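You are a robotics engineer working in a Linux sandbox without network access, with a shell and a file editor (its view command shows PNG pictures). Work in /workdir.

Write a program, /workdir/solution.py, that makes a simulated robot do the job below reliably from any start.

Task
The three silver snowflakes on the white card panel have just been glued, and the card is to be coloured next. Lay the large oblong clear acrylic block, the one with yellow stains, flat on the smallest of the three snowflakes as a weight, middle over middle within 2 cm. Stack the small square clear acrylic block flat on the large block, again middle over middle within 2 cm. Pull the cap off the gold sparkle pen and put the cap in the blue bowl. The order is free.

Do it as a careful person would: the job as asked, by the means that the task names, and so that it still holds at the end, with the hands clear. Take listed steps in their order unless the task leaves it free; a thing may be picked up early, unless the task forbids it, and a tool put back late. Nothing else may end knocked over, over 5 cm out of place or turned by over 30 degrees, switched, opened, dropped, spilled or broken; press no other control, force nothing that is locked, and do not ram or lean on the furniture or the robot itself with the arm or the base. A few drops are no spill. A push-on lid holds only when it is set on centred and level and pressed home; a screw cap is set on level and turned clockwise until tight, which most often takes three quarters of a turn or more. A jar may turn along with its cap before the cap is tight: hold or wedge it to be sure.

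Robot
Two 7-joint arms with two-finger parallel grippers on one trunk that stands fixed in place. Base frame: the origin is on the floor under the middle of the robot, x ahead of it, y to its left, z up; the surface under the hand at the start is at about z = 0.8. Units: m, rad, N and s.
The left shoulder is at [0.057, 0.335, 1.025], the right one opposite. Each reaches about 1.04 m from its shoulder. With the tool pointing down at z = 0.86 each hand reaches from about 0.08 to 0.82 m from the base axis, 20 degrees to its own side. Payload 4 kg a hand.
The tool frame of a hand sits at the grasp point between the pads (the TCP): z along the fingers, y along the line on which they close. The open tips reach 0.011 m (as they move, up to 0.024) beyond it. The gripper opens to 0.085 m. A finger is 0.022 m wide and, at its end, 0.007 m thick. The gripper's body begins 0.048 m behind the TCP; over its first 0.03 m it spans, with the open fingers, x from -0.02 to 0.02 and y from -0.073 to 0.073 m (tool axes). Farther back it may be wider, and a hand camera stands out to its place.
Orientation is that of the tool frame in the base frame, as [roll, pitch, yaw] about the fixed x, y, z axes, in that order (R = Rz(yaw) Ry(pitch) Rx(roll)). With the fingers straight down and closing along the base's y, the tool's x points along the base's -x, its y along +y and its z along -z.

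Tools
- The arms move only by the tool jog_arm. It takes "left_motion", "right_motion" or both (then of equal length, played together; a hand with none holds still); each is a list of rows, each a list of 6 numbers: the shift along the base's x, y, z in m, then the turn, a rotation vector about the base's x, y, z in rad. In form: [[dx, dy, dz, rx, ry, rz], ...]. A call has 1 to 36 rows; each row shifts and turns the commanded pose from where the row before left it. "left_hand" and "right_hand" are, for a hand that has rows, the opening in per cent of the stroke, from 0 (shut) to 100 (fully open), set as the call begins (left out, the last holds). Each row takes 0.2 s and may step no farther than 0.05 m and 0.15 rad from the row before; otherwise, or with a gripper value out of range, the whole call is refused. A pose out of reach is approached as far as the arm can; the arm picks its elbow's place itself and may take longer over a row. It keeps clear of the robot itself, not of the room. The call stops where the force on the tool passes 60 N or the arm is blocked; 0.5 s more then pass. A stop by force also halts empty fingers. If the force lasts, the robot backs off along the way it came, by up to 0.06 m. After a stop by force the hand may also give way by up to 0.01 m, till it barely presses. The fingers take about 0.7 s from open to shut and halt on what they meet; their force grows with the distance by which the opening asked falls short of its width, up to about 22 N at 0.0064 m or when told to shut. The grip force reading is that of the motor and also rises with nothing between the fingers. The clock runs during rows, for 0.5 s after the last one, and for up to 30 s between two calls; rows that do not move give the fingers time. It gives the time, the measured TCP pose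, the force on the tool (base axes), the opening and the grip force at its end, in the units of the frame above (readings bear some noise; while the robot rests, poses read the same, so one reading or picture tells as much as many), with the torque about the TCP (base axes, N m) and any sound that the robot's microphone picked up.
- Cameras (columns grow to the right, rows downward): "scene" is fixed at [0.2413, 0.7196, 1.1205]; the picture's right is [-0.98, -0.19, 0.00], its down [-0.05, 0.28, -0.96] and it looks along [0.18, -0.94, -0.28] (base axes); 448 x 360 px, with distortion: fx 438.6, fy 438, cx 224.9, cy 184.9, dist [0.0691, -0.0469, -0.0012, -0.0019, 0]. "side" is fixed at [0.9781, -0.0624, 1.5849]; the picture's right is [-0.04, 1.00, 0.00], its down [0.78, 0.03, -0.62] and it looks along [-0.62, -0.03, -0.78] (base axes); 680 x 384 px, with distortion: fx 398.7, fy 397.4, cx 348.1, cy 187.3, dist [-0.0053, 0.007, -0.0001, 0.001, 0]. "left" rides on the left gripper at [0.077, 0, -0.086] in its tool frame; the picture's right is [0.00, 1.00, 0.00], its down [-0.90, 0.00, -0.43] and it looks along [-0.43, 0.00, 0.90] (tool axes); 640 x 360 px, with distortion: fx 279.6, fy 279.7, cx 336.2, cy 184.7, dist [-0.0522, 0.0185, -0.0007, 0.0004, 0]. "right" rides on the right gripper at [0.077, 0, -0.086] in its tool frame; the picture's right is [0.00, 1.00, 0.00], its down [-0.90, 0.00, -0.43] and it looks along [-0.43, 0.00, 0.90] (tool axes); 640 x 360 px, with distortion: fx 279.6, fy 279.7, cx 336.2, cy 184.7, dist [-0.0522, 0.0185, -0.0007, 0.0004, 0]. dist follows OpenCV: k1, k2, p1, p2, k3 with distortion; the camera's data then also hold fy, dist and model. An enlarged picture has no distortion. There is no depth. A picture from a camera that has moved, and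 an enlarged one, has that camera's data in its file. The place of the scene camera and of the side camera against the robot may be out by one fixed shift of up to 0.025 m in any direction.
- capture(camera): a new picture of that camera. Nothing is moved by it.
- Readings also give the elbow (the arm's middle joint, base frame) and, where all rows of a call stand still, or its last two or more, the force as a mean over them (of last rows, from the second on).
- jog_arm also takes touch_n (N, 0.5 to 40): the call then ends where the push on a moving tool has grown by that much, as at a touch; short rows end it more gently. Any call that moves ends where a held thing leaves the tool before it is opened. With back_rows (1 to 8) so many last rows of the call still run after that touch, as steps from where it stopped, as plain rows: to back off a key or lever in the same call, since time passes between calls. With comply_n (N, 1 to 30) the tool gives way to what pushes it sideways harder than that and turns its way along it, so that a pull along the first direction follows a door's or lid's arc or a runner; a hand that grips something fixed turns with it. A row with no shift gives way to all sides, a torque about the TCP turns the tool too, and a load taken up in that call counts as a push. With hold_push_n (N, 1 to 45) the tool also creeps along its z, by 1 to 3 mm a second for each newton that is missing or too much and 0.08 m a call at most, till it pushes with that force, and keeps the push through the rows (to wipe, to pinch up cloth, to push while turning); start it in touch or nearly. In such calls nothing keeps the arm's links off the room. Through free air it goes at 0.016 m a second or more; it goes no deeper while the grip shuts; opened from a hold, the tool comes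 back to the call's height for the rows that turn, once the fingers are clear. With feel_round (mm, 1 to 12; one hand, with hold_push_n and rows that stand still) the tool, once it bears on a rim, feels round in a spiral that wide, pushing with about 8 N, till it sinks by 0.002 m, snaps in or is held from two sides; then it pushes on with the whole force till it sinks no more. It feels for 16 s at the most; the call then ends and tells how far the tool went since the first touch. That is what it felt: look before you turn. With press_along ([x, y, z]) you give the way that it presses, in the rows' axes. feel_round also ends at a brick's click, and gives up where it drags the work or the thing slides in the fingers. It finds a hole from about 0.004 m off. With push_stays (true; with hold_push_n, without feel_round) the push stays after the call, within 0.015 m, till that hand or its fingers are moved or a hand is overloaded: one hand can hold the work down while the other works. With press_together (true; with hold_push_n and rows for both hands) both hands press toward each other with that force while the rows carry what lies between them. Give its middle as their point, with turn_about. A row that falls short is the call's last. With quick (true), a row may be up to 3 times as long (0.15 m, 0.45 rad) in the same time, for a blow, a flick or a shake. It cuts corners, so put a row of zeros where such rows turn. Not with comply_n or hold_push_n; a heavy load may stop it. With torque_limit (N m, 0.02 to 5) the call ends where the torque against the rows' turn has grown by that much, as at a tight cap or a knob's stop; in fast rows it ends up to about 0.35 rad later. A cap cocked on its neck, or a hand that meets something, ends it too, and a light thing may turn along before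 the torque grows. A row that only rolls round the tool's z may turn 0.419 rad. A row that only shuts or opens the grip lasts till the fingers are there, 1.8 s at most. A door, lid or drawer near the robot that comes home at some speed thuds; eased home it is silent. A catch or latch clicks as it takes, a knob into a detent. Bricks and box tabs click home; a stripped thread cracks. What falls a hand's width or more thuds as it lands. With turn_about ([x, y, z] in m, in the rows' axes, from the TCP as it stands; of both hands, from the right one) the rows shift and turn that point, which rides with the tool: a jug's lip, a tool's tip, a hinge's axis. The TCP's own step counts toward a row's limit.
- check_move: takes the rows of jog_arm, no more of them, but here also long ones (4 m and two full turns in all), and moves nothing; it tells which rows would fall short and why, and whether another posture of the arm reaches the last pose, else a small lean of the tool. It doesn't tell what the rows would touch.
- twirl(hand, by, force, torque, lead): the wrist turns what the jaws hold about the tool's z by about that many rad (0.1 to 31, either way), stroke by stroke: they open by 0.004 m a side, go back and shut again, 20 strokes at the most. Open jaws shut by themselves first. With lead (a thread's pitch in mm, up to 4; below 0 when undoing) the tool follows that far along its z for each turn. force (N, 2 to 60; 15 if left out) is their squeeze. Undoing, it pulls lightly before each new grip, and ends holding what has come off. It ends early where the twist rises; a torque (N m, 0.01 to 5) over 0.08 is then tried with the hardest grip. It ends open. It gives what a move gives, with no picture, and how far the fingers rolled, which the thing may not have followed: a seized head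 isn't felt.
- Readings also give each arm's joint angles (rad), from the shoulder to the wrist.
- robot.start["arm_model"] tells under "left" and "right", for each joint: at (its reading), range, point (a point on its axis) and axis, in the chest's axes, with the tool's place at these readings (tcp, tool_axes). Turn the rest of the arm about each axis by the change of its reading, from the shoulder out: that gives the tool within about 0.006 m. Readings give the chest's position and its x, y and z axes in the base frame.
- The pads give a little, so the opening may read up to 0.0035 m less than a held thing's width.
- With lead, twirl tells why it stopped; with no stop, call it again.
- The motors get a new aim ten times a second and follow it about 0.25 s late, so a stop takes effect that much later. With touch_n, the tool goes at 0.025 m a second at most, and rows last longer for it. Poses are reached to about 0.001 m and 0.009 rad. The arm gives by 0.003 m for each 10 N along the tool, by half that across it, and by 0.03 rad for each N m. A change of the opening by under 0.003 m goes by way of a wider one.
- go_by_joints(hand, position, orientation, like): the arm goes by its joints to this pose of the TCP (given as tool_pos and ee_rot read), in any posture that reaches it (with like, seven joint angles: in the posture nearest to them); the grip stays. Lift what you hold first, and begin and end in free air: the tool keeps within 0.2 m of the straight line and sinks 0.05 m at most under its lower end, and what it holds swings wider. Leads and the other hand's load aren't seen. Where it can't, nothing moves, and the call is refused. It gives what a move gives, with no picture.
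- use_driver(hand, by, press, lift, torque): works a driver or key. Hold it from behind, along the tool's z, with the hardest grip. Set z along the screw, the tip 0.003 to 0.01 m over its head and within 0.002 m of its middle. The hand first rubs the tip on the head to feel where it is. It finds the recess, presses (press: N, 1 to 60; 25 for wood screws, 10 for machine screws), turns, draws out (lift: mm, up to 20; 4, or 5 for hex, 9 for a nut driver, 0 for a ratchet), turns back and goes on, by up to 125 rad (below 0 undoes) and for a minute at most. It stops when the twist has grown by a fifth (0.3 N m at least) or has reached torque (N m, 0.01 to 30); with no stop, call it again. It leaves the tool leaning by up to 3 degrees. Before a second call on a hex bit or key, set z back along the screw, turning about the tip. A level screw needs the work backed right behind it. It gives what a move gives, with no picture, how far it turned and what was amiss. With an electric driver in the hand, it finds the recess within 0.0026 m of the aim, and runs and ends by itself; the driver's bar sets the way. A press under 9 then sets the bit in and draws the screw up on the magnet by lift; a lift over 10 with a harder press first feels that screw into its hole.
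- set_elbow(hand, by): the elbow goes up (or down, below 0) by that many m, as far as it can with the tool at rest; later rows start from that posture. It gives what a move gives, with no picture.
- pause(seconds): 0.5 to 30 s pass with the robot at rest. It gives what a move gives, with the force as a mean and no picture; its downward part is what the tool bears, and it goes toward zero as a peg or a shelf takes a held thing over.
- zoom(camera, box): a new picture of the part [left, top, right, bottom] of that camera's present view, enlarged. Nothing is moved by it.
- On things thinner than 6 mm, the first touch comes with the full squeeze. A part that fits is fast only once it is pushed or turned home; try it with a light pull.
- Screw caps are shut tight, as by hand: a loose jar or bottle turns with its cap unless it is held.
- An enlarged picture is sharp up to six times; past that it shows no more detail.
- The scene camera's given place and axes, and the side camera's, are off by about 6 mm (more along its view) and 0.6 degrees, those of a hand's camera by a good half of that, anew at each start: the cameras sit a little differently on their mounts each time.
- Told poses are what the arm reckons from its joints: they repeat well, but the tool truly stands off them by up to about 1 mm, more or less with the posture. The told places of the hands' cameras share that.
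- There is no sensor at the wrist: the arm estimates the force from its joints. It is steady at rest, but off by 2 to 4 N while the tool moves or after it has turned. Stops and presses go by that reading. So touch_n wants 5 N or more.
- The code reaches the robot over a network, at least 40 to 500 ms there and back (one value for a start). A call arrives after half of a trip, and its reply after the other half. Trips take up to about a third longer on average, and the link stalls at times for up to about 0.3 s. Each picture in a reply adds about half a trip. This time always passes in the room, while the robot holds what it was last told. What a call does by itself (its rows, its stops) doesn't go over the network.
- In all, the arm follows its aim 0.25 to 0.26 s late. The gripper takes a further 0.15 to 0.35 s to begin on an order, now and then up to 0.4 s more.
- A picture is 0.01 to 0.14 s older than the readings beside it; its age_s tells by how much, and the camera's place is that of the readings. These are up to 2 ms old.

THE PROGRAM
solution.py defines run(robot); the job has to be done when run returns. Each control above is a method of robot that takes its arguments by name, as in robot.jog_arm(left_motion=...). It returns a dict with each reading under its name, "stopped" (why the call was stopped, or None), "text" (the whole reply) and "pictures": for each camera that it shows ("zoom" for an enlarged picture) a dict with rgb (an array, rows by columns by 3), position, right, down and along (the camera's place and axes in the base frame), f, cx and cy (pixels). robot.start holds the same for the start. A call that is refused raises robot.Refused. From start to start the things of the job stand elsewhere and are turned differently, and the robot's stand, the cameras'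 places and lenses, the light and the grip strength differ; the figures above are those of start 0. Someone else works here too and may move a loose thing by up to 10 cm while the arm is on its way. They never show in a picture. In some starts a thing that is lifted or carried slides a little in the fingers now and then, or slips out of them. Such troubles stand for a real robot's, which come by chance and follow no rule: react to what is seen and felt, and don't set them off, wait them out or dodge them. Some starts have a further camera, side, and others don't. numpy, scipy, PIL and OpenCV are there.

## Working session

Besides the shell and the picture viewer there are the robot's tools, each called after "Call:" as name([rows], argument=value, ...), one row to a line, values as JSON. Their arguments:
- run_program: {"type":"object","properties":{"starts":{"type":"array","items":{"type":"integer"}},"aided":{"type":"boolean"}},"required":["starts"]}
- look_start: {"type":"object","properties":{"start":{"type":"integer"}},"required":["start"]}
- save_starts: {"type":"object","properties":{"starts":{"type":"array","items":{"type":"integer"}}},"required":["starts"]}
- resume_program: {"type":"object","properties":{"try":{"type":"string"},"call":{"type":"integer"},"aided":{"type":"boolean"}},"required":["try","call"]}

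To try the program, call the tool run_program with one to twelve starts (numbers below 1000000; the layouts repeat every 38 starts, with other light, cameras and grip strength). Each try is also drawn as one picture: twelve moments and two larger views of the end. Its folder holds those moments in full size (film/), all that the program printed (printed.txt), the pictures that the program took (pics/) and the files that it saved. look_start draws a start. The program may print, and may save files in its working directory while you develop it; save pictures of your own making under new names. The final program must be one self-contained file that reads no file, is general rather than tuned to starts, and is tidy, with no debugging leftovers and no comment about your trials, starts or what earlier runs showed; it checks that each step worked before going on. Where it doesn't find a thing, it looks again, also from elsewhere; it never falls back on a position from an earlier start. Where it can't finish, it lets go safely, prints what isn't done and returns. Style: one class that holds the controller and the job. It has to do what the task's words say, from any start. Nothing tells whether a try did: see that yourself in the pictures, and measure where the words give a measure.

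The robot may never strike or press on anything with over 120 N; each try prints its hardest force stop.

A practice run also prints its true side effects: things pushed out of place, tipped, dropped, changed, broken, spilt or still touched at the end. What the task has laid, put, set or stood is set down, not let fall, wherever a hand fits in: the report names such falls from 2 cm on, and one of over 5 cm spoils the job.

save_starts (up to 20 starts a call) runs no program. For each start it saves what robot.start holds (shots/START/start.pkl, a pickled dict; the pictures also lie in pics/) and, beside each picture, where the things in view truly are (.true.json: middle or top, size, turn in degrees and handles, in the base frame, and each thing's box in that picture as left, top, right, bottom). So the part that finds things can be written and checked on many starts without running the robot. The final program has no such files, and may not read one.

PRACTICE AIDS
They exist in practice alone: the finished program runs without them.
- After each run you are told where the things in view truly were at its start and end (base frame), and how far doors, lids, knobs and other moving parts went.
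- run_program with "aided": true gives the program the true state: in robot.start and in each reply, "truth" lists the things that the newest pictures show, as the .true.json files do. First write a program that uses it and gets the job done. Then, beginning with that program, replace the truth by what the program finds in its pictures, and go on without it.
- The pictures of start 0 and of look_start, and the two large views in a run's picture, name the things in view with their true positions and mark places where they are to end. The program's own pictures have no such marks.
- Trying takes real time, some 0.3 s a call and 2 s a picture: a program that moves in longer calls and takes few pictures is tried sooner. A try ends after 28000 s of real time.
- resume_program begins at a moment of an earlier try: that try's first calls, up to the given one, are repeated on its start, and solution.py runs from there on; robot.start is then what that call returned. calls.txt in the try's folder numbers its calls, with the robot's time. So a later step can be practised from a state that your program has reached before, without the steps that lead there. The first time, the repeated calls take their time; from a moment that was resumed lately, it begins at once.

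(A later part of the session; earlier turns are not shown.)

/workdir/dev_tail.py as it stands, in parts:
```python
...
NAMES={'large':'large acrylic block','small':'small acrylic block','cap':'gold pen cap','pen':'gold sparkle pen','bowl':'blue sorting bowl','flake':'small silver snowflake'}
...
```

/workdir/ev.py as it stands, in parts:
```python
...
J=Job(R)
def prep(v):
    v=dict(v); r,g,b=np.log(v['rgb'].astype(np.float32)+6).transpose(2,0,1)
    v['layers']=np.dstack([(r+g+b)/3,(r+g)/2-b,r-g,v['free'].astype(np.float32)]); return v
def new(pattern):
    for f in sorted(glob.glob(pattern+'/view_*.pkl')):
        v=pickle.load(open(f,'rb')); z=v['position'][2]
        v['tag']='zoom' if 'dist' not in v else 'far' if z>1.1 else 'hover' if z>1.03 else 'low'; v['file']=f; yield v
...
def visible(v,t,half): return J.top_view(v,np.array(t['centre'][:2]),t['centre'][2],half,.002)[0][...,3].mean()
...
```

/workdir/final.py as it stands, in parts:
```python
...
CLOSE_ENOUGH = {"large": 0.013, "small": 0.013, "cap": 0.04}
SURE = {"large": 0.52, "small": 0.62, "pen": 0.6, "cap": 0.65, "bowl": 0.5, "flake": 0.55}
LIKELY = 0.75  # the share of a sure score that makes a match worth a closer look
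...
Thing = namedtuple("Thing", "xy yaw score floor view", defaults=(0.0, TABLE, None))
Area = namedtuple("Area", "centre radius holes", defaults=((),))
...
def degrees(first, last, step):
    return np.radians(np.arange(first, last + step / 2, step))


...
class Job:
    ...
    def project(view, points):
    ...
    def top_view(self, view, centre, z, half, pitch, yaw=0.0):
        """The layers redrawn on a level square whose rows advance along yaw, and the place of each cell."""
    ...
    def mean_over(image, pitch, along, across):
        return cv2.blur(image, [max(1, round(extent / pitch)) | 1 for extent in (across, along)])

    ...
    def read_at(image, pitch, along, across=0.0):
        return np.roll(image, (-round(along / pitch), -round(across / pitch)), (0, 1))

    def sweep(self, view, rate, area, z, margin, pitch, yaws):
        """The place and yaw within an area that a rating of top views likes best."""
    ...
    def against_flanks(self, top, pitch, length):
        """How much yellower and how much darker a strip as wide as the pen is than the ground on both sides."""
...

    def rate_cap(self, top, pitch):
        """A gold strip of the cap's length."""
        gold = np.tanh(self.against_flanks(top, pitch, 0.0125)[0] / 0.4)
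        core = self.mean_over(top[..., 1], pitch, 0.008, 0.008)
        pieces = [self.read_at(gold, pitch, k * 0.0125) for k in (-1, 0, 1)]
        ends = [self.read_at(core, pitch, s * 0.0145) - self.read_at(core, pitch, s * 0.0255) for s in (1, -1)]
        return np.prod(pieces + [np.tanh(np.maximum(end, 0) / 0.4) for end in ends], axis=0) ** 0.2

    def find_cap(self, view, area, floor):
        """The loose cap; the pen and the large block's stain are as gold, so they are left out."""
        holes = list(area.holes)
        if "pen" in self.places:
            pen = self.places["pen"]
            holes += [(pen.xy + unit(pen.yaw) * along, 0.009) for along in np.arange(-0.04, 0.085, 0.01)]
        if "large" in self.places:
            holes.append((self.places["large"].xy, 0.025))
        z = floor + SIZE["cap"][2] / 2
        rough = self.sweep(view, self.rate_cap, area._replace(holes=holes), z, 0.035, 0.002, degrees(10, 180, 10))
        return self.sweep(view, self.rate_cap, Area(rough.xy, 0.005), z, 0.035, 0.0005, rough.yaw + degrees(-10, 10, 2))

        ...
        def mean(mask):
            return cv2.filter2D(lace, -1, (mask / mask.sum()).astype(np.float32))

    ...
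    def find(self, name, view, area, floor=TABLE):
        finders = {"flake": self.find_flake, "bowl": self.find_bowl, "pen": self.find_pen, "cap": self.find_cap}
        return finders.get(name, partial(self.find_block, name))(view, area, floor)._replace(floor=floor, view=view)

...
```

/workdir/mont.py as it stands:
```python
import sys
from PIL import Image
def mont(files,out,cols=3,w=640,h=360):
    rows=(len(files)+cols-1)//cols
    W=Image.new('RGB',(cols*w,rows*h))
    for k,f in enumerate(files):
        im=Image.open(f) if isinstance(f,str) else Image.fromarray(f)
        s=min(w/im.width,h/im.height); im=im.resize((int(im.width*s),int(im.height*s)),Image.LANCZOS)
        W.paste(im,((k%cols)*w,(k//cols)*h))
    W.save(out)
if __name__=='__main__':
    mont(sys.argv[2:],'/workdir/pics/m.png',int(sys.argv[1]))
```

View /workdir/pics/m.png

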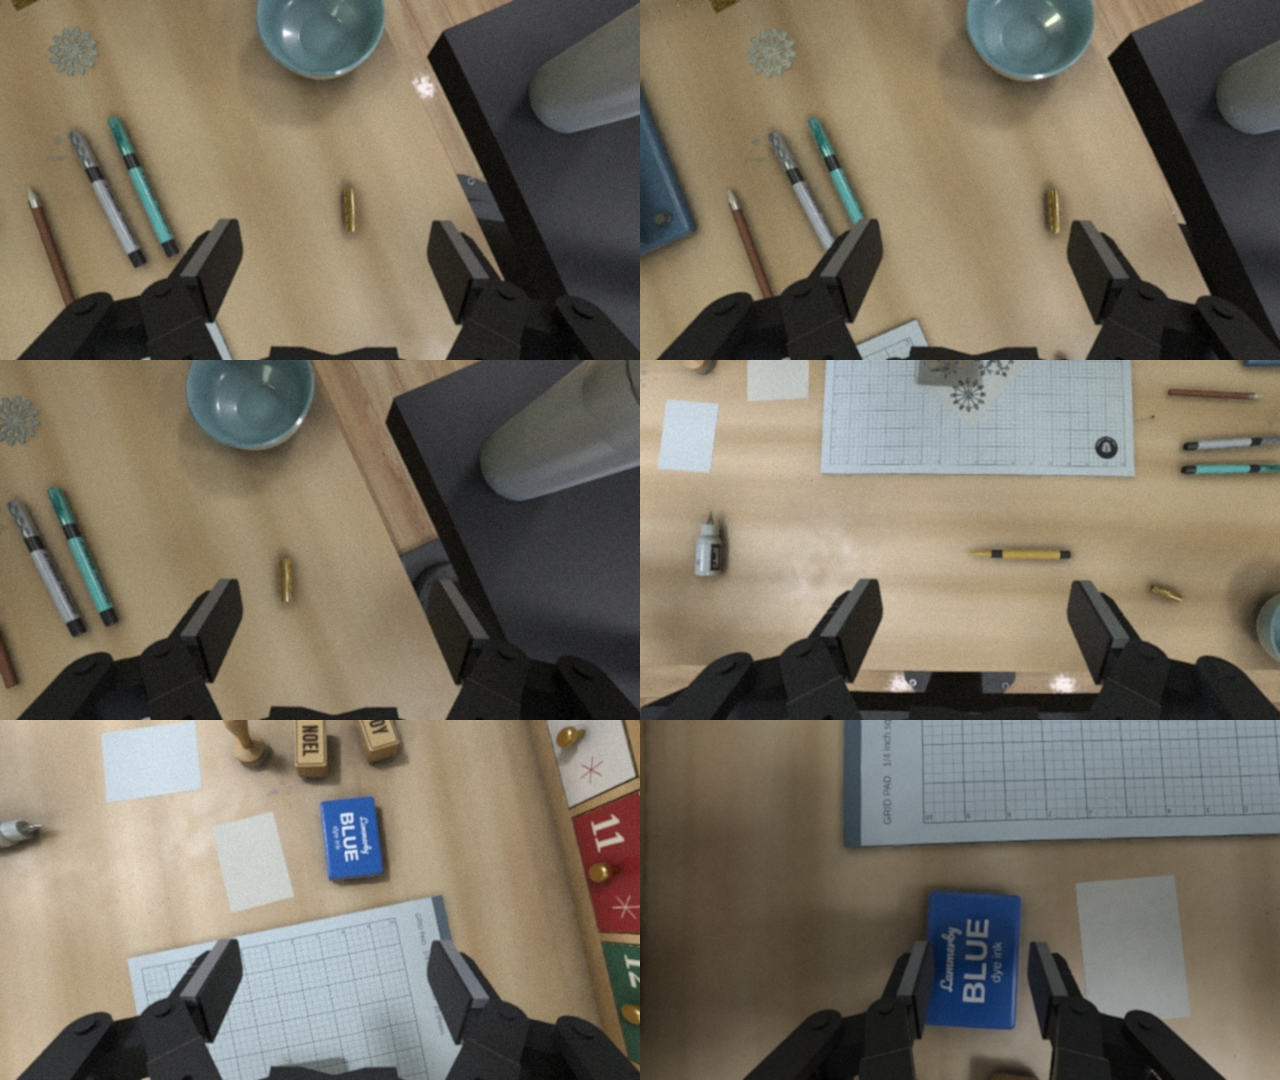

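```bash
cd /workdir && cat > ev7.py <<'E'
from ev import *
import itertools
rows=[]
for v in new('runs/0*'):
    if v['tag']=='zoom' or NAMES['cap'] not in v['truth'] or NAMES['pen'] not in v['truth']: continue
    t=v['truth'][NAMES['cap']]; c=np.array(t['centre'][:2]); p=np.array(v['truth'][NAMES['pen']]['centre'][:2])
    if np.linalg.norm(c-p)<.075: continue
    v=prep(v)
    if visible(v,t,.025)<.97: continue
    r=J.find('cap',v,Area(c,.012),.8 if t['centre'][2]<.809 else .8075)
    top,_=J.top_view(v,r.xy,t['centre'][2],.04,.0005,r.yaw)
    m=len(top)//2
    core=top[m-34:m+35,m-8:m+9,:3].mean((0,1)); fl=np.r_[top[m-34:m+35,m-28:m-16,:3],top[m-34:m+35,m+16:m+28,:3]].mean((0,1))
    L=v['layers'][v['layers'][...,3]>0]
    print(v['file'][5:],v['tag'],'z',t['centre'][2],'s %.2f'%r.score,'core',np.round(core*100),'flank',np.round(fl*100),'yel pct',np.round(np.percentile(L[:,1],[10,50,90])*100))
E
python3 ev7.py > ev7.out; wc -l ev7.out; awk 'NR%3==0' ev7.out | cut -c1-170
```

```text
0 ev7.outTraceback (most recent call last):
  File "/workdir/ev7.py", line 4, in <module>
    for v in new('runs/0*'):
             ~~~^^^^^^^^^^^
  File "/workdir/ev.py", line 13, in new
    v=pickle.load(open(f,'rb')); z=v['position'][2]
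                                   ~^^^^^^^^^^^^
KeyError: 'position'
```

```bash
cd /workdir && sed -i "s#new('runs/0\*')#itertools.chain(*(new('runs/%03d_*'%k) for k in range(7,17)))#" ev7.py; python3 ev7.py > ev7.out; wc -l ev7.out; awk 'NR%2==0' ev7.out | cut -c1-170
```

```text
185 ev7.out
007_start0/view_040.pkl hover z 0.806 s 0.76 core [452.  62.  14.] flank [485.  20.   8.] yel pct [-11.  12.  25.]
008_start1/view_018.pkl hover z 0.806 s 0.76 core [459.  51.  10.] flank [496.   9.   3.] yel pct [-11.  -3.  24.]
008_start1/view_022.pkl hover z 0.806 s 0.72 core [465.  59.  14.] flank [498.  22.   9.] yel pct [-9.  9. 26.]
008_start1/view_026.pkl hover z 0.806 s 0.70 core [465.  57.  15.] flank [494.  21.   9.] yel pct [-9. 13. 26.]
008_start1/view_029.pkl hover z 0.806 s 0.74 core [460.  62.  15.] flank [496.  22.   9.] yel pct [-9.  9. 26.]
008_start1/view_033.pkl hover z 0.806 s 0.70 core [467.  56.  14.] flank [494.  21.   9.] yel pct [-9. 12. 26.]
008_start2/view_020.pkl hover z 0.806 s 0.73 core [454.  57.  14.] flank [484.  18.   8.] yel pct [-11.  14.  24.]
008_start2/view_024.pkl hover z 0.806 s 0.75 core [458.  58.  14.] flank [487.  18.   8.] yel pct [-11.  14.  24.]
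008_start2/view_028.pkl hover z 0.806 s 0.73 core [468.  56.  14.] flank [496.  18.   8.] yel pct [-11.  14.  23.]
008_start2/view_032.pkl hover z 0.806 s 0.75 core [468.  57.  14.] flank [497.  18.   8.] yel pct [-11.  13.  23.]
008_start6/view_032.pkl hover z 0.806 s 0.76 core [472.  52.  10.] flank [510.  10.   3.] yel pct [-12.  12.  23.]
008_start6/view_036.pkl hover z 0.806 s 0.74 core [450.  58.  12.] flank [482.  18.   6.] yel pct [-12.  14.  23.]
008_start6/view_040.pkl hover z 0.806 s 0.75 core [458.  59.  12.] flank [490.  18.   6.] yel pct [-12.  14.  23.]
008_start6/view_044.pkl hover z 0.806 s 0.75 core [455.  59.  12.] flank [488.  18.   6.] yel pct [-12.  14.  23.]
008_start6/view_048.pkl hover z 0.806 s 0.76 core [455.  59.  12.] flank [486.  18.   6.] yel pct [-12.  14.  23.]
008_start7/view_022.pkl hover z 0.806 s 0.77 core [477.  59.  10.] flank [510.  17.   4.] yel pct [-11.  10.  21.]
008_start7/view_026.pkl hover z 0.806 s 0.76 core [489.  57.  10.] flank [520.  16.   4.] yel pct [-11.  10.  21.]
008_start7/view_030.pkl hover z 0.806 s 0.76 core [484.  58.  10.] flank [516.  16.   4.] yel pct [-11.  10.  21.]
008_start7/view_034.pkl hover z 0.806 s 0.76 core [482.  57.  10.] flank [512.  16.   4.] yel pct [-11.  10.  21.]
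009_start1/view_020.pkl hover z 0.806 s 0.77 core [461.  51.  11.] flank [502.   9.   3.] yel pct [-10.  -3.  24.]
009_start1/view_025.pkl hover z 0.813 s 0.94 core [458.  55.  10.] flank [461. -17. -24.] yel pct [-8. 14. 30.]
009_start12/view_022.pkl hover z 0.806 s 0.81 core [475.  58.  11.] flank [516.  10.   3.] yel pct [-9.  6. 26.]
009_start12/view_025.pkl low z 0.806 s 0.83 core [451.  69.  14.] flank [497.  21.   6.] yel pct [-10.  16.  23.]
009_start12/view_028.pkl hover z 0.813 s 0.96 core [441.  66.   8.] flank [447. -14. -25.] yel pct [-11.  27.  33.]
009_start13/view_026.pkl hover z 0.806 s 0.76 core [437.  66.  17.] flank [473.  24.  11.] yel pct [-7. 17. 29.]
009_start13/view_029.pkl hover z 0.813 s 0.94 core [437.  62.  12.] flank [441. -14. -22.] yel pct [-6. 25. 34.]
009_start14/view_023.pkl hover z 0.806 s 0.76 core [453.  51.  10.] flank [494.   8.   3.] yel pct [-12.  -0.  24.]
009_start14/view_026.pkl low z 0.806 s 0.82 core [429.  66.  13.] flank [473.  19.   5.] yel pct [-12.  16.  22.]
009_start14/view_029.pkl hover z 0.813 s 0.95 core [437.  58.   7.] flank [435. -15. -26.] yel pct [-14.  26.  32.]
009_start15/view_022.pkl hover z 0.806 s 0.76 core [457.  63.  15.] flank [494.  21.   8.] yel pct [-9. 11. 26.]
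009_start15/view_025.pkl hover z 0.813 s 0.95 core [440.  60.  10.] flank [444. -17. -24.] yel pct [-8. 24. 32.]
009_start7/view_027.pkl hover z 0.806 s 0.83 core [476.  57.  10.] flank [520.   8.   1.] yel pct [-10.   4.  22.]
009_start7/view_030.pkl low z 0.806 s 0.81 core [476.  65.  12.] flank [517.  18.   4.] yel pct [-11.  15.  20.]
009_start7/view_033.pkl hover z 0.813 s 0.96 core [450.  65.   6.] flank [451. -14. -27.] yel pct [-19.  26.  32.]
010_start10/view_022.pkl hover z 0.806 s 0.69 core [480.  52.  11.] flank [508.  15.   5.] yel pct [-13.  10.  21.]
010_start10/view_025.pkl hover z 0.813 s 0.92 core [460.  52.   6.] flank [450. -14. -24.] yel pct [ 8. 23. 32.]
010_start11/view_023.pkl hover z 0.806 s 0.78 core [484.  51.  11.] flank [527.   6.   2.] yel pct [-15.  -2.  21.]
010_start11/view_026.pkl low z 0.806 s 0.80 core [466.  61.  12.] flank [508.  16.   5.] yel pct [-14.  12.  19.]
010_start11/view_029.pkl hover z 0.813 s 0.94 core [453.  55.   6.] flank [450. -17. -25.] yel pct [-15.  20.  28.]
010_start16/view_026.pkl hover z 0.806 s 0.73 core [472.  63.  17.] flank [500.  24.  11.] yel pct [-6. 18. 28.]
010_start16/view_029.pkl hover z 0.813 s 0.95 core [452.  65.  12.] flank [449.  -9. -19.] yel pct [-3. 30. 38.]
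010_start3/view_030.pkl hover z 0.806 s 0.81 core [457.  61.  16.] flank [496.  15.   8.] yel pct [-4. 15. 31.]
010_start3/view_033.pkl low z 0.806 s 0.80 core [436.  62.  11.] flank [459.  18.   5.] yel pct [-12.  20.  26.]
010_start3/view_035.pkl hover z 0.806 s 0.61 core [454.  54.  10.] flank [470.  21.   5.] yel pct [-11.  18.  24.]
010_start3/view_037.pkl hover z 0.806 s 0.71 core [435.  58.  11.] flank [472.  19.   5.] yel pct [-11.  18.  25.]
010_start3/view_045.pkl hover z 0.813 s 0.95 core [440.  55.   4.] flank [441. -19. -28.] yel pct [-11.  21.  28.]
010_start4/view_022.pkl hover z 0.806 s 0.75 core [456.  59.  16.] flank [484.  20.  10.] yel pct [-10.  15.  26.]
010_start4/view_025.pkl hover z 0.813 s 0.94 core [445.  60.  11.] flank [445. -15. -21.] yel pct [ 2. 25. 33.]
010_start5/view_020.pkl hover z 0.806 s 0.82 core [463.  63.  18.] flank [505.  16.  10.] yel pct [-3. 20. 32.]
010_start5/view_023.pkl low z 0.806 s 0.82 core [442.  74.  21.] flank [487.  27.  13.] yel pct [-4. 24. 33.]
010_start5/view_026.pkl hover z 0.813 s 0.94 core [446.  65.  14.] flank [445.  -9. -18.] yel pct [-3. 30. 38.]
010_start8/view_025.pkl hover z 0.806 s 0.76 core [436.  63.  15.] flank [470.  22.   9.] yel pct [-9. 11. 27.]
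010_start8/view_029.pkl hover z 0.813 s 0.95 core [422.  61.  10.] flank [429. -15. -25.] yel pct [-8. 26. 33.]
010_start9/view_022.pkl hover z 0.806 s 0.76 core [453.  49.   6.] flank [482.   7.  -0.] yel pct [-22.  -3.  12.]
010_start9/view_025.pkl hover z 0.813 s 0.96 core [429.  52.   2.] flank [425. -26. -31.] yel pct [-19.  16.  22.]
011_start17/view_051.pkl hover z 0.806 s 0.80 core [458.  57.  14.] flank [500.  11.   5.] yel pct [-8. 16. 28.]
011_start17/view_054.pkl low z 0.806 s 0.81 core [440.  69.  16.] flank [481.  22.   9.] yel pct [-9. 20. 28.]
011_start17/view_057.pkl hover z 0.813 s 0.94 core [441.  61.   8.] flank [433. -12. -23.] yel pct [-1. 28. 36.]
011_start17/view_073.pkl far z 0.813 s 0.91 core [444.  55.   9.] flank [435.  -8. -21.] yel pct [-2. 27. 34.]
011_start17/view_089.pkl far z 0.813 s 0.91 core [441.  57.  10.] flank [428. -10. -21.] yel pct [-6. 26. 33.]
011_start17/view_105.pkl far z 0.813 s 0.89 core [443.  54.   9.] flank [442.  -4. -18.] yel pct [-5. 27. 35.]
011_start18/view_023.pkl hover z 0.806 s 0.78 core [466.  48.   9.] flank [507.   4.   0.] yel pct [-15.   9.  21.]
011_start18/view_026.pkl low z 0.806 s 0.81 core [452.  61.  11.] flank [496.  15.   4.] yel pct [-15.  13.  21.]
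011_start18/view_029.pkl hover z 0.813 s 0.95 core [443.  53.   5.] flank [444. -21. -28.] yel pct [-14.  21.  27.]
011_start19/view_022.pkl hover z 0.806 s 0.74 core [473.  60.  17.] flank [504.  20.  11.] yel pct [-9. 12. 24.]
011_start19/view_025.pkl hover z 0.813 s 0.95 core [449.  61.  13.] flank [448. -13. -20.] yel pct [-8. 24. 34.]
011_start20/view_020.pkl hover z 0.806 s 0.75 core [472.  54.  15.] flank [507.  13.   7.] yel pct [-8. 16. 26.]
011_start20/view_023.pkl low z 0.806 s 0.80 core [452.  68.  17.] flank [493.  22.  10.] yel pct [-8. 20. 26.]
011_start20/view_026.pkl hover z 0.813 s 0.94 core [468.  58.  10.] flank [461. -13. -21.] yel pct [-0. 27. 34.]
011_start21/view_032.pkl hover z 0.806 s 0.75 core [456.  66.  18.] flank [492.  24.  12.] yel pct [-6. 11. 29.]
011_start21/view_035.pkl hover z 0.813 s 0.95 core [436.  65.  13.] flank [441. -14. -23.] yel pct [-3. 31. 36.]
011_start22/view_020.pkl hover z 0.806 s 0.75 core [471.  57.  18.] flank [507.  16.  10.] yel pct [-2. 18. 32.]
011_start22/view_023.pkl low z 0.806 s 0.79 core [454.  68.  21.] flank [477.  26.  15.] yel pct [-3. 27. 35.]
011_start22/view_026.pkl hover z 0.813 s 0.94 core [442.  65.  17.] flank [446. -10. -17.] yel pct [-2. 30. 38.]
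011_start23/view_025.pkl hover z 0.806 s 0.73 core [466.  60.  14.] flank [502.  21.   8.] yel pct [-10.  10.  25.]
011_start23/view_029.pkl hover z 0.813 s 0.94 core [462.  58.   9.] flank [461. -15. -23.] yel pct [-9. 25. 33.]
016_start17/view_022.pkl hover z 0.806 s 0.76 core [460.  62.  15.] flank [489.  21.   8.] yel pct [-9. 17. 27.]
016_start17/view_025.pkl hover z 0.813 s 0.95 core [439.  62.   9.] flank [431. -11. -23.] yel pct [-0. 28. 36.]
016_start24/view_020.pkl hover z 0.806 s 0.73 core [481.  47.  11.] flank [520.   7.   3.] yel pct [-11.  11.  23.]
016_start24/view_023.pkl low z 0.806 s 0.78 core [457.  61.  14.] flank [500.  17.   6.] yel pct [-12.  16.  24.]
016_start24/view_026.pkl hover z 0.813 s 0.93 core [460.  53.   8.] flank [457. -16. -24.] yel pct [-8. 24. 30.]
016_start25/view_025.pkl hover z 0.806 s 0.75 core [488.  54.  12.] flank [520.  13.   5.] yel pct [-14.   6.  18.]
016_start25/view_028.pkl hover z 0.813 s 0.95 core [469.  55.   7.] flank [467. -18. -25.] yel pct [-13.  20.  29.]
016_start26/view_020.pkl hover z 0.806 s 0.82 core [470.  56.  11.] flank [512.   9.   3.] yel pct [-11.  12.  24.]
016_start26/view_023.pkl low z 0.806 s 0.76 core [443.  53.   9.] flank [465.  13.   2.] yel pct [-16.  15.  20.]
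016_start26/view_026.pkl hover z 0.813 s 0.94 core [437.  48.   3.] flank [443. -25. -31.] yel pct [-17.  15.  22.]
016_start27/view_033.pkl hover z 0.806 s 0.76 core [465.  60.  12.] flank [495.  19.   6.] yel pct [-11.  13.  24.]
016_start27/view_036.pkl hover z 0.813 s 0.96 core [435.  66.   9.] flank [442. -14. -25.] yel pct [-12.  26.  32.]
016_start28/view_024.pkl hover z 0.806 s 0.72 core [477.  51.  13.] flank [510.  13.   7.] yel pct [-7.  6. 27.]
016_start28/view_027.pkl low z 0.806 s 0.78 core [436.  66.  17.] flank [462.  23.  10.] yel pct [-7. 21. 30.]
016_start28/view_031.pkl hover z 0.806 s 0.52 core [454.  57.  15.] flank [470.  30.  12.] yel pct [-7. 26. 34.]
016_start28/view_045.pkl far z 0.806 s 0.46 core [466.  54.  15.] flank [480.  31.  12.] yel pct [-6. 23. 31.]
```

```bash
cd /workdir && python3 - <<'E'
import re
s=open('final.py').read()
old=s[s.index('    def rate_cap'):s.index('    def find_cap')]
new='''    def rate_cap(self, top, pitch):
        """A gold strip of the cap's length. All that is paler than wood counts as equally far from gold."""
        top = top.copy()
        top[..., 1] = np.maximum(top[..., 1] - 2 * np.maximum(np.abs(top[..., 2] - 0.12) - 0.15, 0), 0.2)
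        strip = self.against_flanks(top, pitch, 0.0125)[0]
        core = self.mean_over(top[..., 1], pitch, 0.008, 0.008)
        pieces = [self.read_at(strip, pitch, k * 0.0125) for k in (-1, 0, 1)]
        ends = [self.read_at(core, pitch, s * 0.0145) - self.read_at(core, pitch, s * 0.0255) for s in (1, -1)]
        return np.prod(np.tanh(np.maximum(pieces + ends, 0) / 0.2), axis=0) ** 0.2

'''
open('final.py','w').write(s.replace(old,new))
E
cat > ev8.py <<'E'
from ev import *
import itertools
from final import Thing
from multiprocessing import Pool
def one(f):
    v=pickle.load(open(f,'rb')); z=v['position'][2]
    tag='zoom' if 'dist' not in v else 'far' if z>1.1 else 'hover' if z>1.03 else 'low'
    T=v['truth']
    if tag=='zoom' or any(NAMES[n] not in T for n in('cap','pen','large')): return None
    t=T[NAMES['cap']]; c=np.array(t['centre'][:2]); p=np.array(T[NAMES['pen']]['centre'][:2])
    v=prep(v)
    J.places={'pen':Thing(p-[0,.017],np.pi/2),'large':Thing(np.array(T[NAMES['large']]['centre'][:2]),0)}
    out=[]
    if np.linalg.norm(c-p)>.075 and visible(v,t,.025)>.97:
        r=J.find('cap',v,Area(c,.012),.8 if t['centre'][2]<.809 else .8075); out.append(('true',tag,r.score,f,r.xy,np.linalg.norm(r.xy-c)))
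    if tag=='far' or hash(f)%3==0:
        r=J.find('cap',v,Area(v['position'][:2],.34 if tag=='far' else .2,[(c,.03)])); out.append(('false',tag,r.score,f,r.xy,0))
    return out
fs=sorted(f for k in range(9,17) for f in glob.glob('runs/%03d_*/view_*.pkl'%k))
with Pool(2) as P: R=[x for r in P.map(one,fs,8) if r for x in r]
for kind in('true','false'):
  for tag in('far','hover','low'):
    rs=sorted([r for r in R if r[:2]==(kind,tag)],key=lambda r:r[2],reverse=kind=='false')
    print(kind,tag,len(rs),np.percentile([r[2]*100 for r in rs],[0,10,50,90,100]),'err',np.percentile([r[5]*1000 for r in rs],[50,100]))
    for r in rs[:6]: print('   %.2f'%r[2],r[3],r[4]*1000)
E
time OMP_NUM_THREADS=1 python3 ev8.py
```

```text
true far 10 [73.7 75.3 92.1 92.8 92.9] err [1.1 3.5]
   0.74 runs/016_start28/view_035.pkl [ 357.1 -314.3]
   0.75 runs/016_start28/view_045.pkl [ 355. -313.]
   0.78 runs/016_start28/view_046.pkl [ 359.5 -316.7]
   0.91 runs/011_start17/view_065.pkl [ 485.1 -599.1]
   0.92 runs/011_start17/view_105.pkl [ 485.5 -598.9]
   0.92 runs/011_start17/view_097.pkl [ 485.5 -598.9]
true hover 112 [81.5 89.5 95.2 97.4 97.9] err [1.6 4. ]
   0.81 runs/016_start28/view_031.pkl [ 354.5 -318.6]
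   0.85 runs/016_start26/view_025.pkl [ 436. -280.]
   0.85 runs/016_start26/view_026.pkl [ 436.  -280.5]
   0.87 runs/010_start9/view_020.pkl [411.5   0.5]
   0.87 runs/016_start28/view_029.pkl [ 355.9 -317.6]
   0.88 runs/010_start9/view_022.pkl [410.5   1. ]
true low 24 [92.5 95.3 97.  97.8 98.1] err [1.1 2.2]
   0.93 runs/016_start26/view_023.pkl [506.5  -1.5]
   0.93 runs/010_start9/view_023.pkl [410.  -0.]
   0.95 runs/010_start10/view_023.pkl [460.    0.5]
   0.96 runs/016_start25/view_026.pkl [408.5  -0.1]
   0.96 runs/016_start24/view_023.pkl [504.5  -1. ]
   0.96 runs/010_start11/view_026.pkl [405.  -0.]
false far 201 [ 2.5 15.1 40.5 73.  85.7] err [0. 0.]
   0.86 runs/009_start13/view_002.pkl [ 460.5 -100.6]
   0.85 runs/011_start17/view_002.pkl [ 508.9 -167.1]
   0.83 runs/016_start26/view_002.pkl [ 509.4 -149.2]
   0.82 runs/010_start11/view_003.pkl [ 409.7 -116.3]
   0.82 runs/009_start13/view_003.pkl [ 460.1 -101.5]
   0.81 runs/009_start1/view_003.pkl [ 409.8 -116.5]
false hover 230 [ 0.   7.8 12.7 32.6 83.1] err [0. 0.]
   0.83 runs/015_start60/view_024.pkl [459.9 -61. ]
   0.78 runs/016_start24/view_012.pkl [ 510.1 -110.9]
   0.73 runs/010_start10/view_025.pkl [ 567.2 -653.9]
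   0.72 runs/010_start10/view_026.pkl [ 568.7 -655. ]
   0.71 runs/011_start23/view_025.pkl [408.4 -67.4]
   0.71 runs/010_start9/view_021.pkl [ 508.2 -657.9]
false low 76 [ 0.   6.7 13.4 35.  70.4] err [0. 0.]
   0.70 runs/009_start7/view_031.pkl [ 514.3 -656.5]
   0.70 runs/010_start8/view_026.pkl [411.4 -67.7]
   0.67 runs/016_start17/view_024.pkl [ 612.8 -705.7]
   0.59 runs/011_start23/view_016.pkl [ 400.8 -116.5]
   0.46 runs/016_start25/view_027.pkl [ 507.6 -649.7]
   0.40 runs/010_start5/view_013.pkl [500.8 236.2]
real	5m16.626s
user	9m43.844s
sys	0m30.784s
```

```bash
cd /workdir && cat > crop.py <<'E'
from ev import *
from mont import mont
import cv2
ims=[]
for a in sys.argv[1:]:
    f,x,y=a.split(','); v=pickle.load(open('runs/'+f.replace(':','/view_')+'.pkl','rb'))
    u,w=J.project(v,np.array([[float(x)/1000,float(y)/1000,.805]])); u,w=int(u[0]),int(w[0])
    im=np.pad(v['rgb'],((60,60),(80,80),(0,0)))[w:w+120,u:u+160]
    ims.append(cv2.resize(im,(400,300),interpolation=cv2.INTER_CUBIC))
mont(ims,'pics/m.png',3,400,300)
E
python3 crop.py 010_start10:025,567,-654 010_start9:021,508,-658 009_start7:031,514,-656 016_start17:024,613,-706 009_start13:002,460,-100 011_start23:025,408,-67
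```

```text
(no output)
```

View /workdir/pics/m.png

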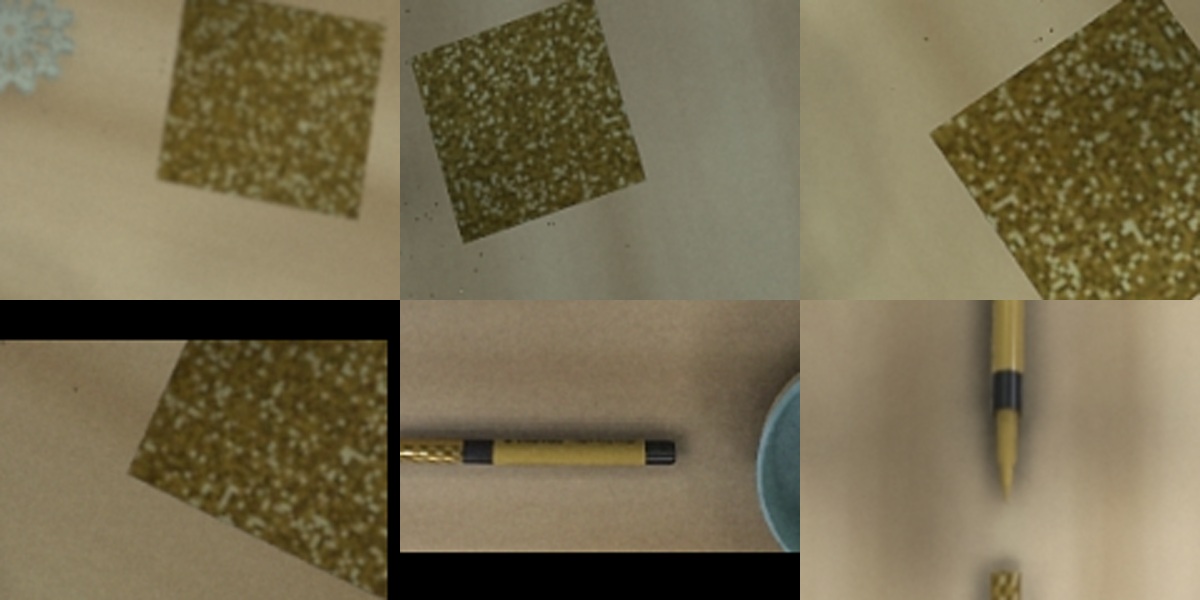

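```bash
cd /workdir && python3 - <<'E'
s=open('final.py').read()
s=s.replace('''        return np.prod(np.tanh(np.maximum(pieces + ends, 0) / 0.2), axis=0) ** 0.2
''','''        cues = np.tanh(np.maximum(pieces + ends, 0) / 0.2)
        return np.sqrt(cues.min(0) * cues.mean(0) * np.clip(2 - np.max(flanks, 0) / 0.4, 0, 1))
''').replace('''        cues = np.tanh(np.maximum(pieces''','''        flanks = [self.read_at(core, pitch, 0, s * 0.016) for s in (1, -1)]
        cues = np.tanh(np.maximum(pieces''')
s=s.replace("along, 0.009) for along","along, 0.012) for along").replace("rough = self.sweep(view, self.rate_cap, area._replace(holes=holes), z, 0.035, 0.002, degrees(10, 180, 10))\n        return self.sweep(view, self.rate_cap, Area(rough.xy, 0.005),","rough = self.sweep(view, self.rate_cap, area._replace(holes=holes), z, 0.035, 0.002, degrees(10, 180, 10))\n        return self.sweep(view, self.rate_cap, Area(rough.xy, 0.005, holes),")
open('final.py','w').write(s)
E
sed -i "s/hash(f)%3==0/sum(map(ord,f))%4==0 or (tag!='far' and v['position'][1]<-.45)/; s/if tag=='far' or/if (tag=='far' and sum(map(ord,f))%2==0) or/" ev8.py; time OMP_NUM_THREADS=1 python3 ev8.py
```

```text
true far 10 [67.2 67.6 89.9 91.4 91.9] err [1.3 3.5]
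   0.67 runs/016_start28/view_045.pkl [ 355.5 -313.2]
   0.68 runs/016_start28/view_035.pkl [ 356.8 -316.8]
   0.77 runs/016_start28/view_046.pkl [ 359.3 -317.2]
   0.88 runs/011_start17/view_065.pkl [ 484.9 -599.8]
   0.90 runs/011_start17/view_105.pkl [ 485.8 -599.3]
   0.90 runs/011_start17/view_113.pkl [ 484.4 -598.9]
true hover 112 [77.2 86.9 94.  96.6 97.7] err [1.6 4.7]
   0.77 runs/016_start28/view_031.pkl [ 354.2 -319.6]
   0.83 runs/016_start26/view_025.pkl [ 436.  -280.5]
   0.83 runs/016_start26/view_026.pkl [ 436. -281.]
   0.84 runs/010_start9/view_020.pkl [411.5   1.5]
   0.85 runs/010_start9/view_022.pkl [410.5   0.5]
   0.85 runs/010_start10/view_020.pkl [457.5   1. ]
true low 24 [90.1 93.5 96.3 97.2 97.6] err [1.1 2.2]
   0.90 runs/010_start9/view_023.pkl [410.    0.5]
   0.90 runs/016_start26/view_023.pkl [506.5  -1. ]
   0.93 runs/010_start10/view_023.pkl [460.    0.5]
   0.94 runs/016_start25/view_026.pkl [408.5  -0.1]
   0.94 runs/016_start24/view_023.pkl [505.  -1.]
   0.95 runs/010_start11/view_026.pkl [405.  -0.]
false far 103 [ 6.1 11.1 31.5 45.  59.3] err [0. 0.]
   0.59 runs/016_start28/view_047.pkl [686.8 351.6]
   0.51 runs/011_start22/view_000.pkl [745.9 405. ]
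   0.51 runs/011_start17/view_077.pkl [803.4 298.3]
   0.50 runs/011_start17/view_101.pkl [799.5 291.3]
   0.49 runs/016_start27/view_000.pkl [686.7 391.7]
   0.49 runs/010_start3/view_000.pkl [747.6 343.5]
false hover 207 [ 0.   6.4 10.2 33.2 65. ] err [0. 0.]
   0.65 runs/016_start28/view_041.pkl [671.5 357.7]
   0.47 runs/010_start9/view_021.pkl [ 508.2 -657.9]
   0.46 runs/010_start9/view_026.pkl [ 508.3 -657.5]
   0.44 runs/010_start10/view_026.pkl [ 568.9 -654.6]
   0.40 runs/010_start9/view_025.pkl [ 504.7 -653.3]
   0.40 runs/009_start14/view_029.pkl [ 509.3 -601.4]
false low 69 [ 0.   4.2 10.6 32.7 44.3] err [0. 0.]
   0.44 runs/010_start9/view_024.pkl [ 509.9 -651.4]
   0.40 runs/010_start11/view_027.pkl [ 515.  -652.7]
   0.39 runs/009_start14/view_027.pkl [ 515.2 -604.9]
   0.37 runs/010_start10/view_024.pkl [ 559.6 -649.1]
   0.35 runs/010_start5/view_013.pkl [504.  237.3]
   0.33 runs/016_start25/view_027.pkl [ 506.8 -649.6]
real	3m30.389s
user	6m41.807s
sys	0m10.402s
```

```bash
cd /workdir && sed -i 's/"cap": 0.65, "bowl"/"cap": 0.68, "bowl"/' final.py && cp final.py final_v3.py && cat final.py dev_tail.py > solution.py && python3 -c "import solution"
```

```text
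(no output)
```

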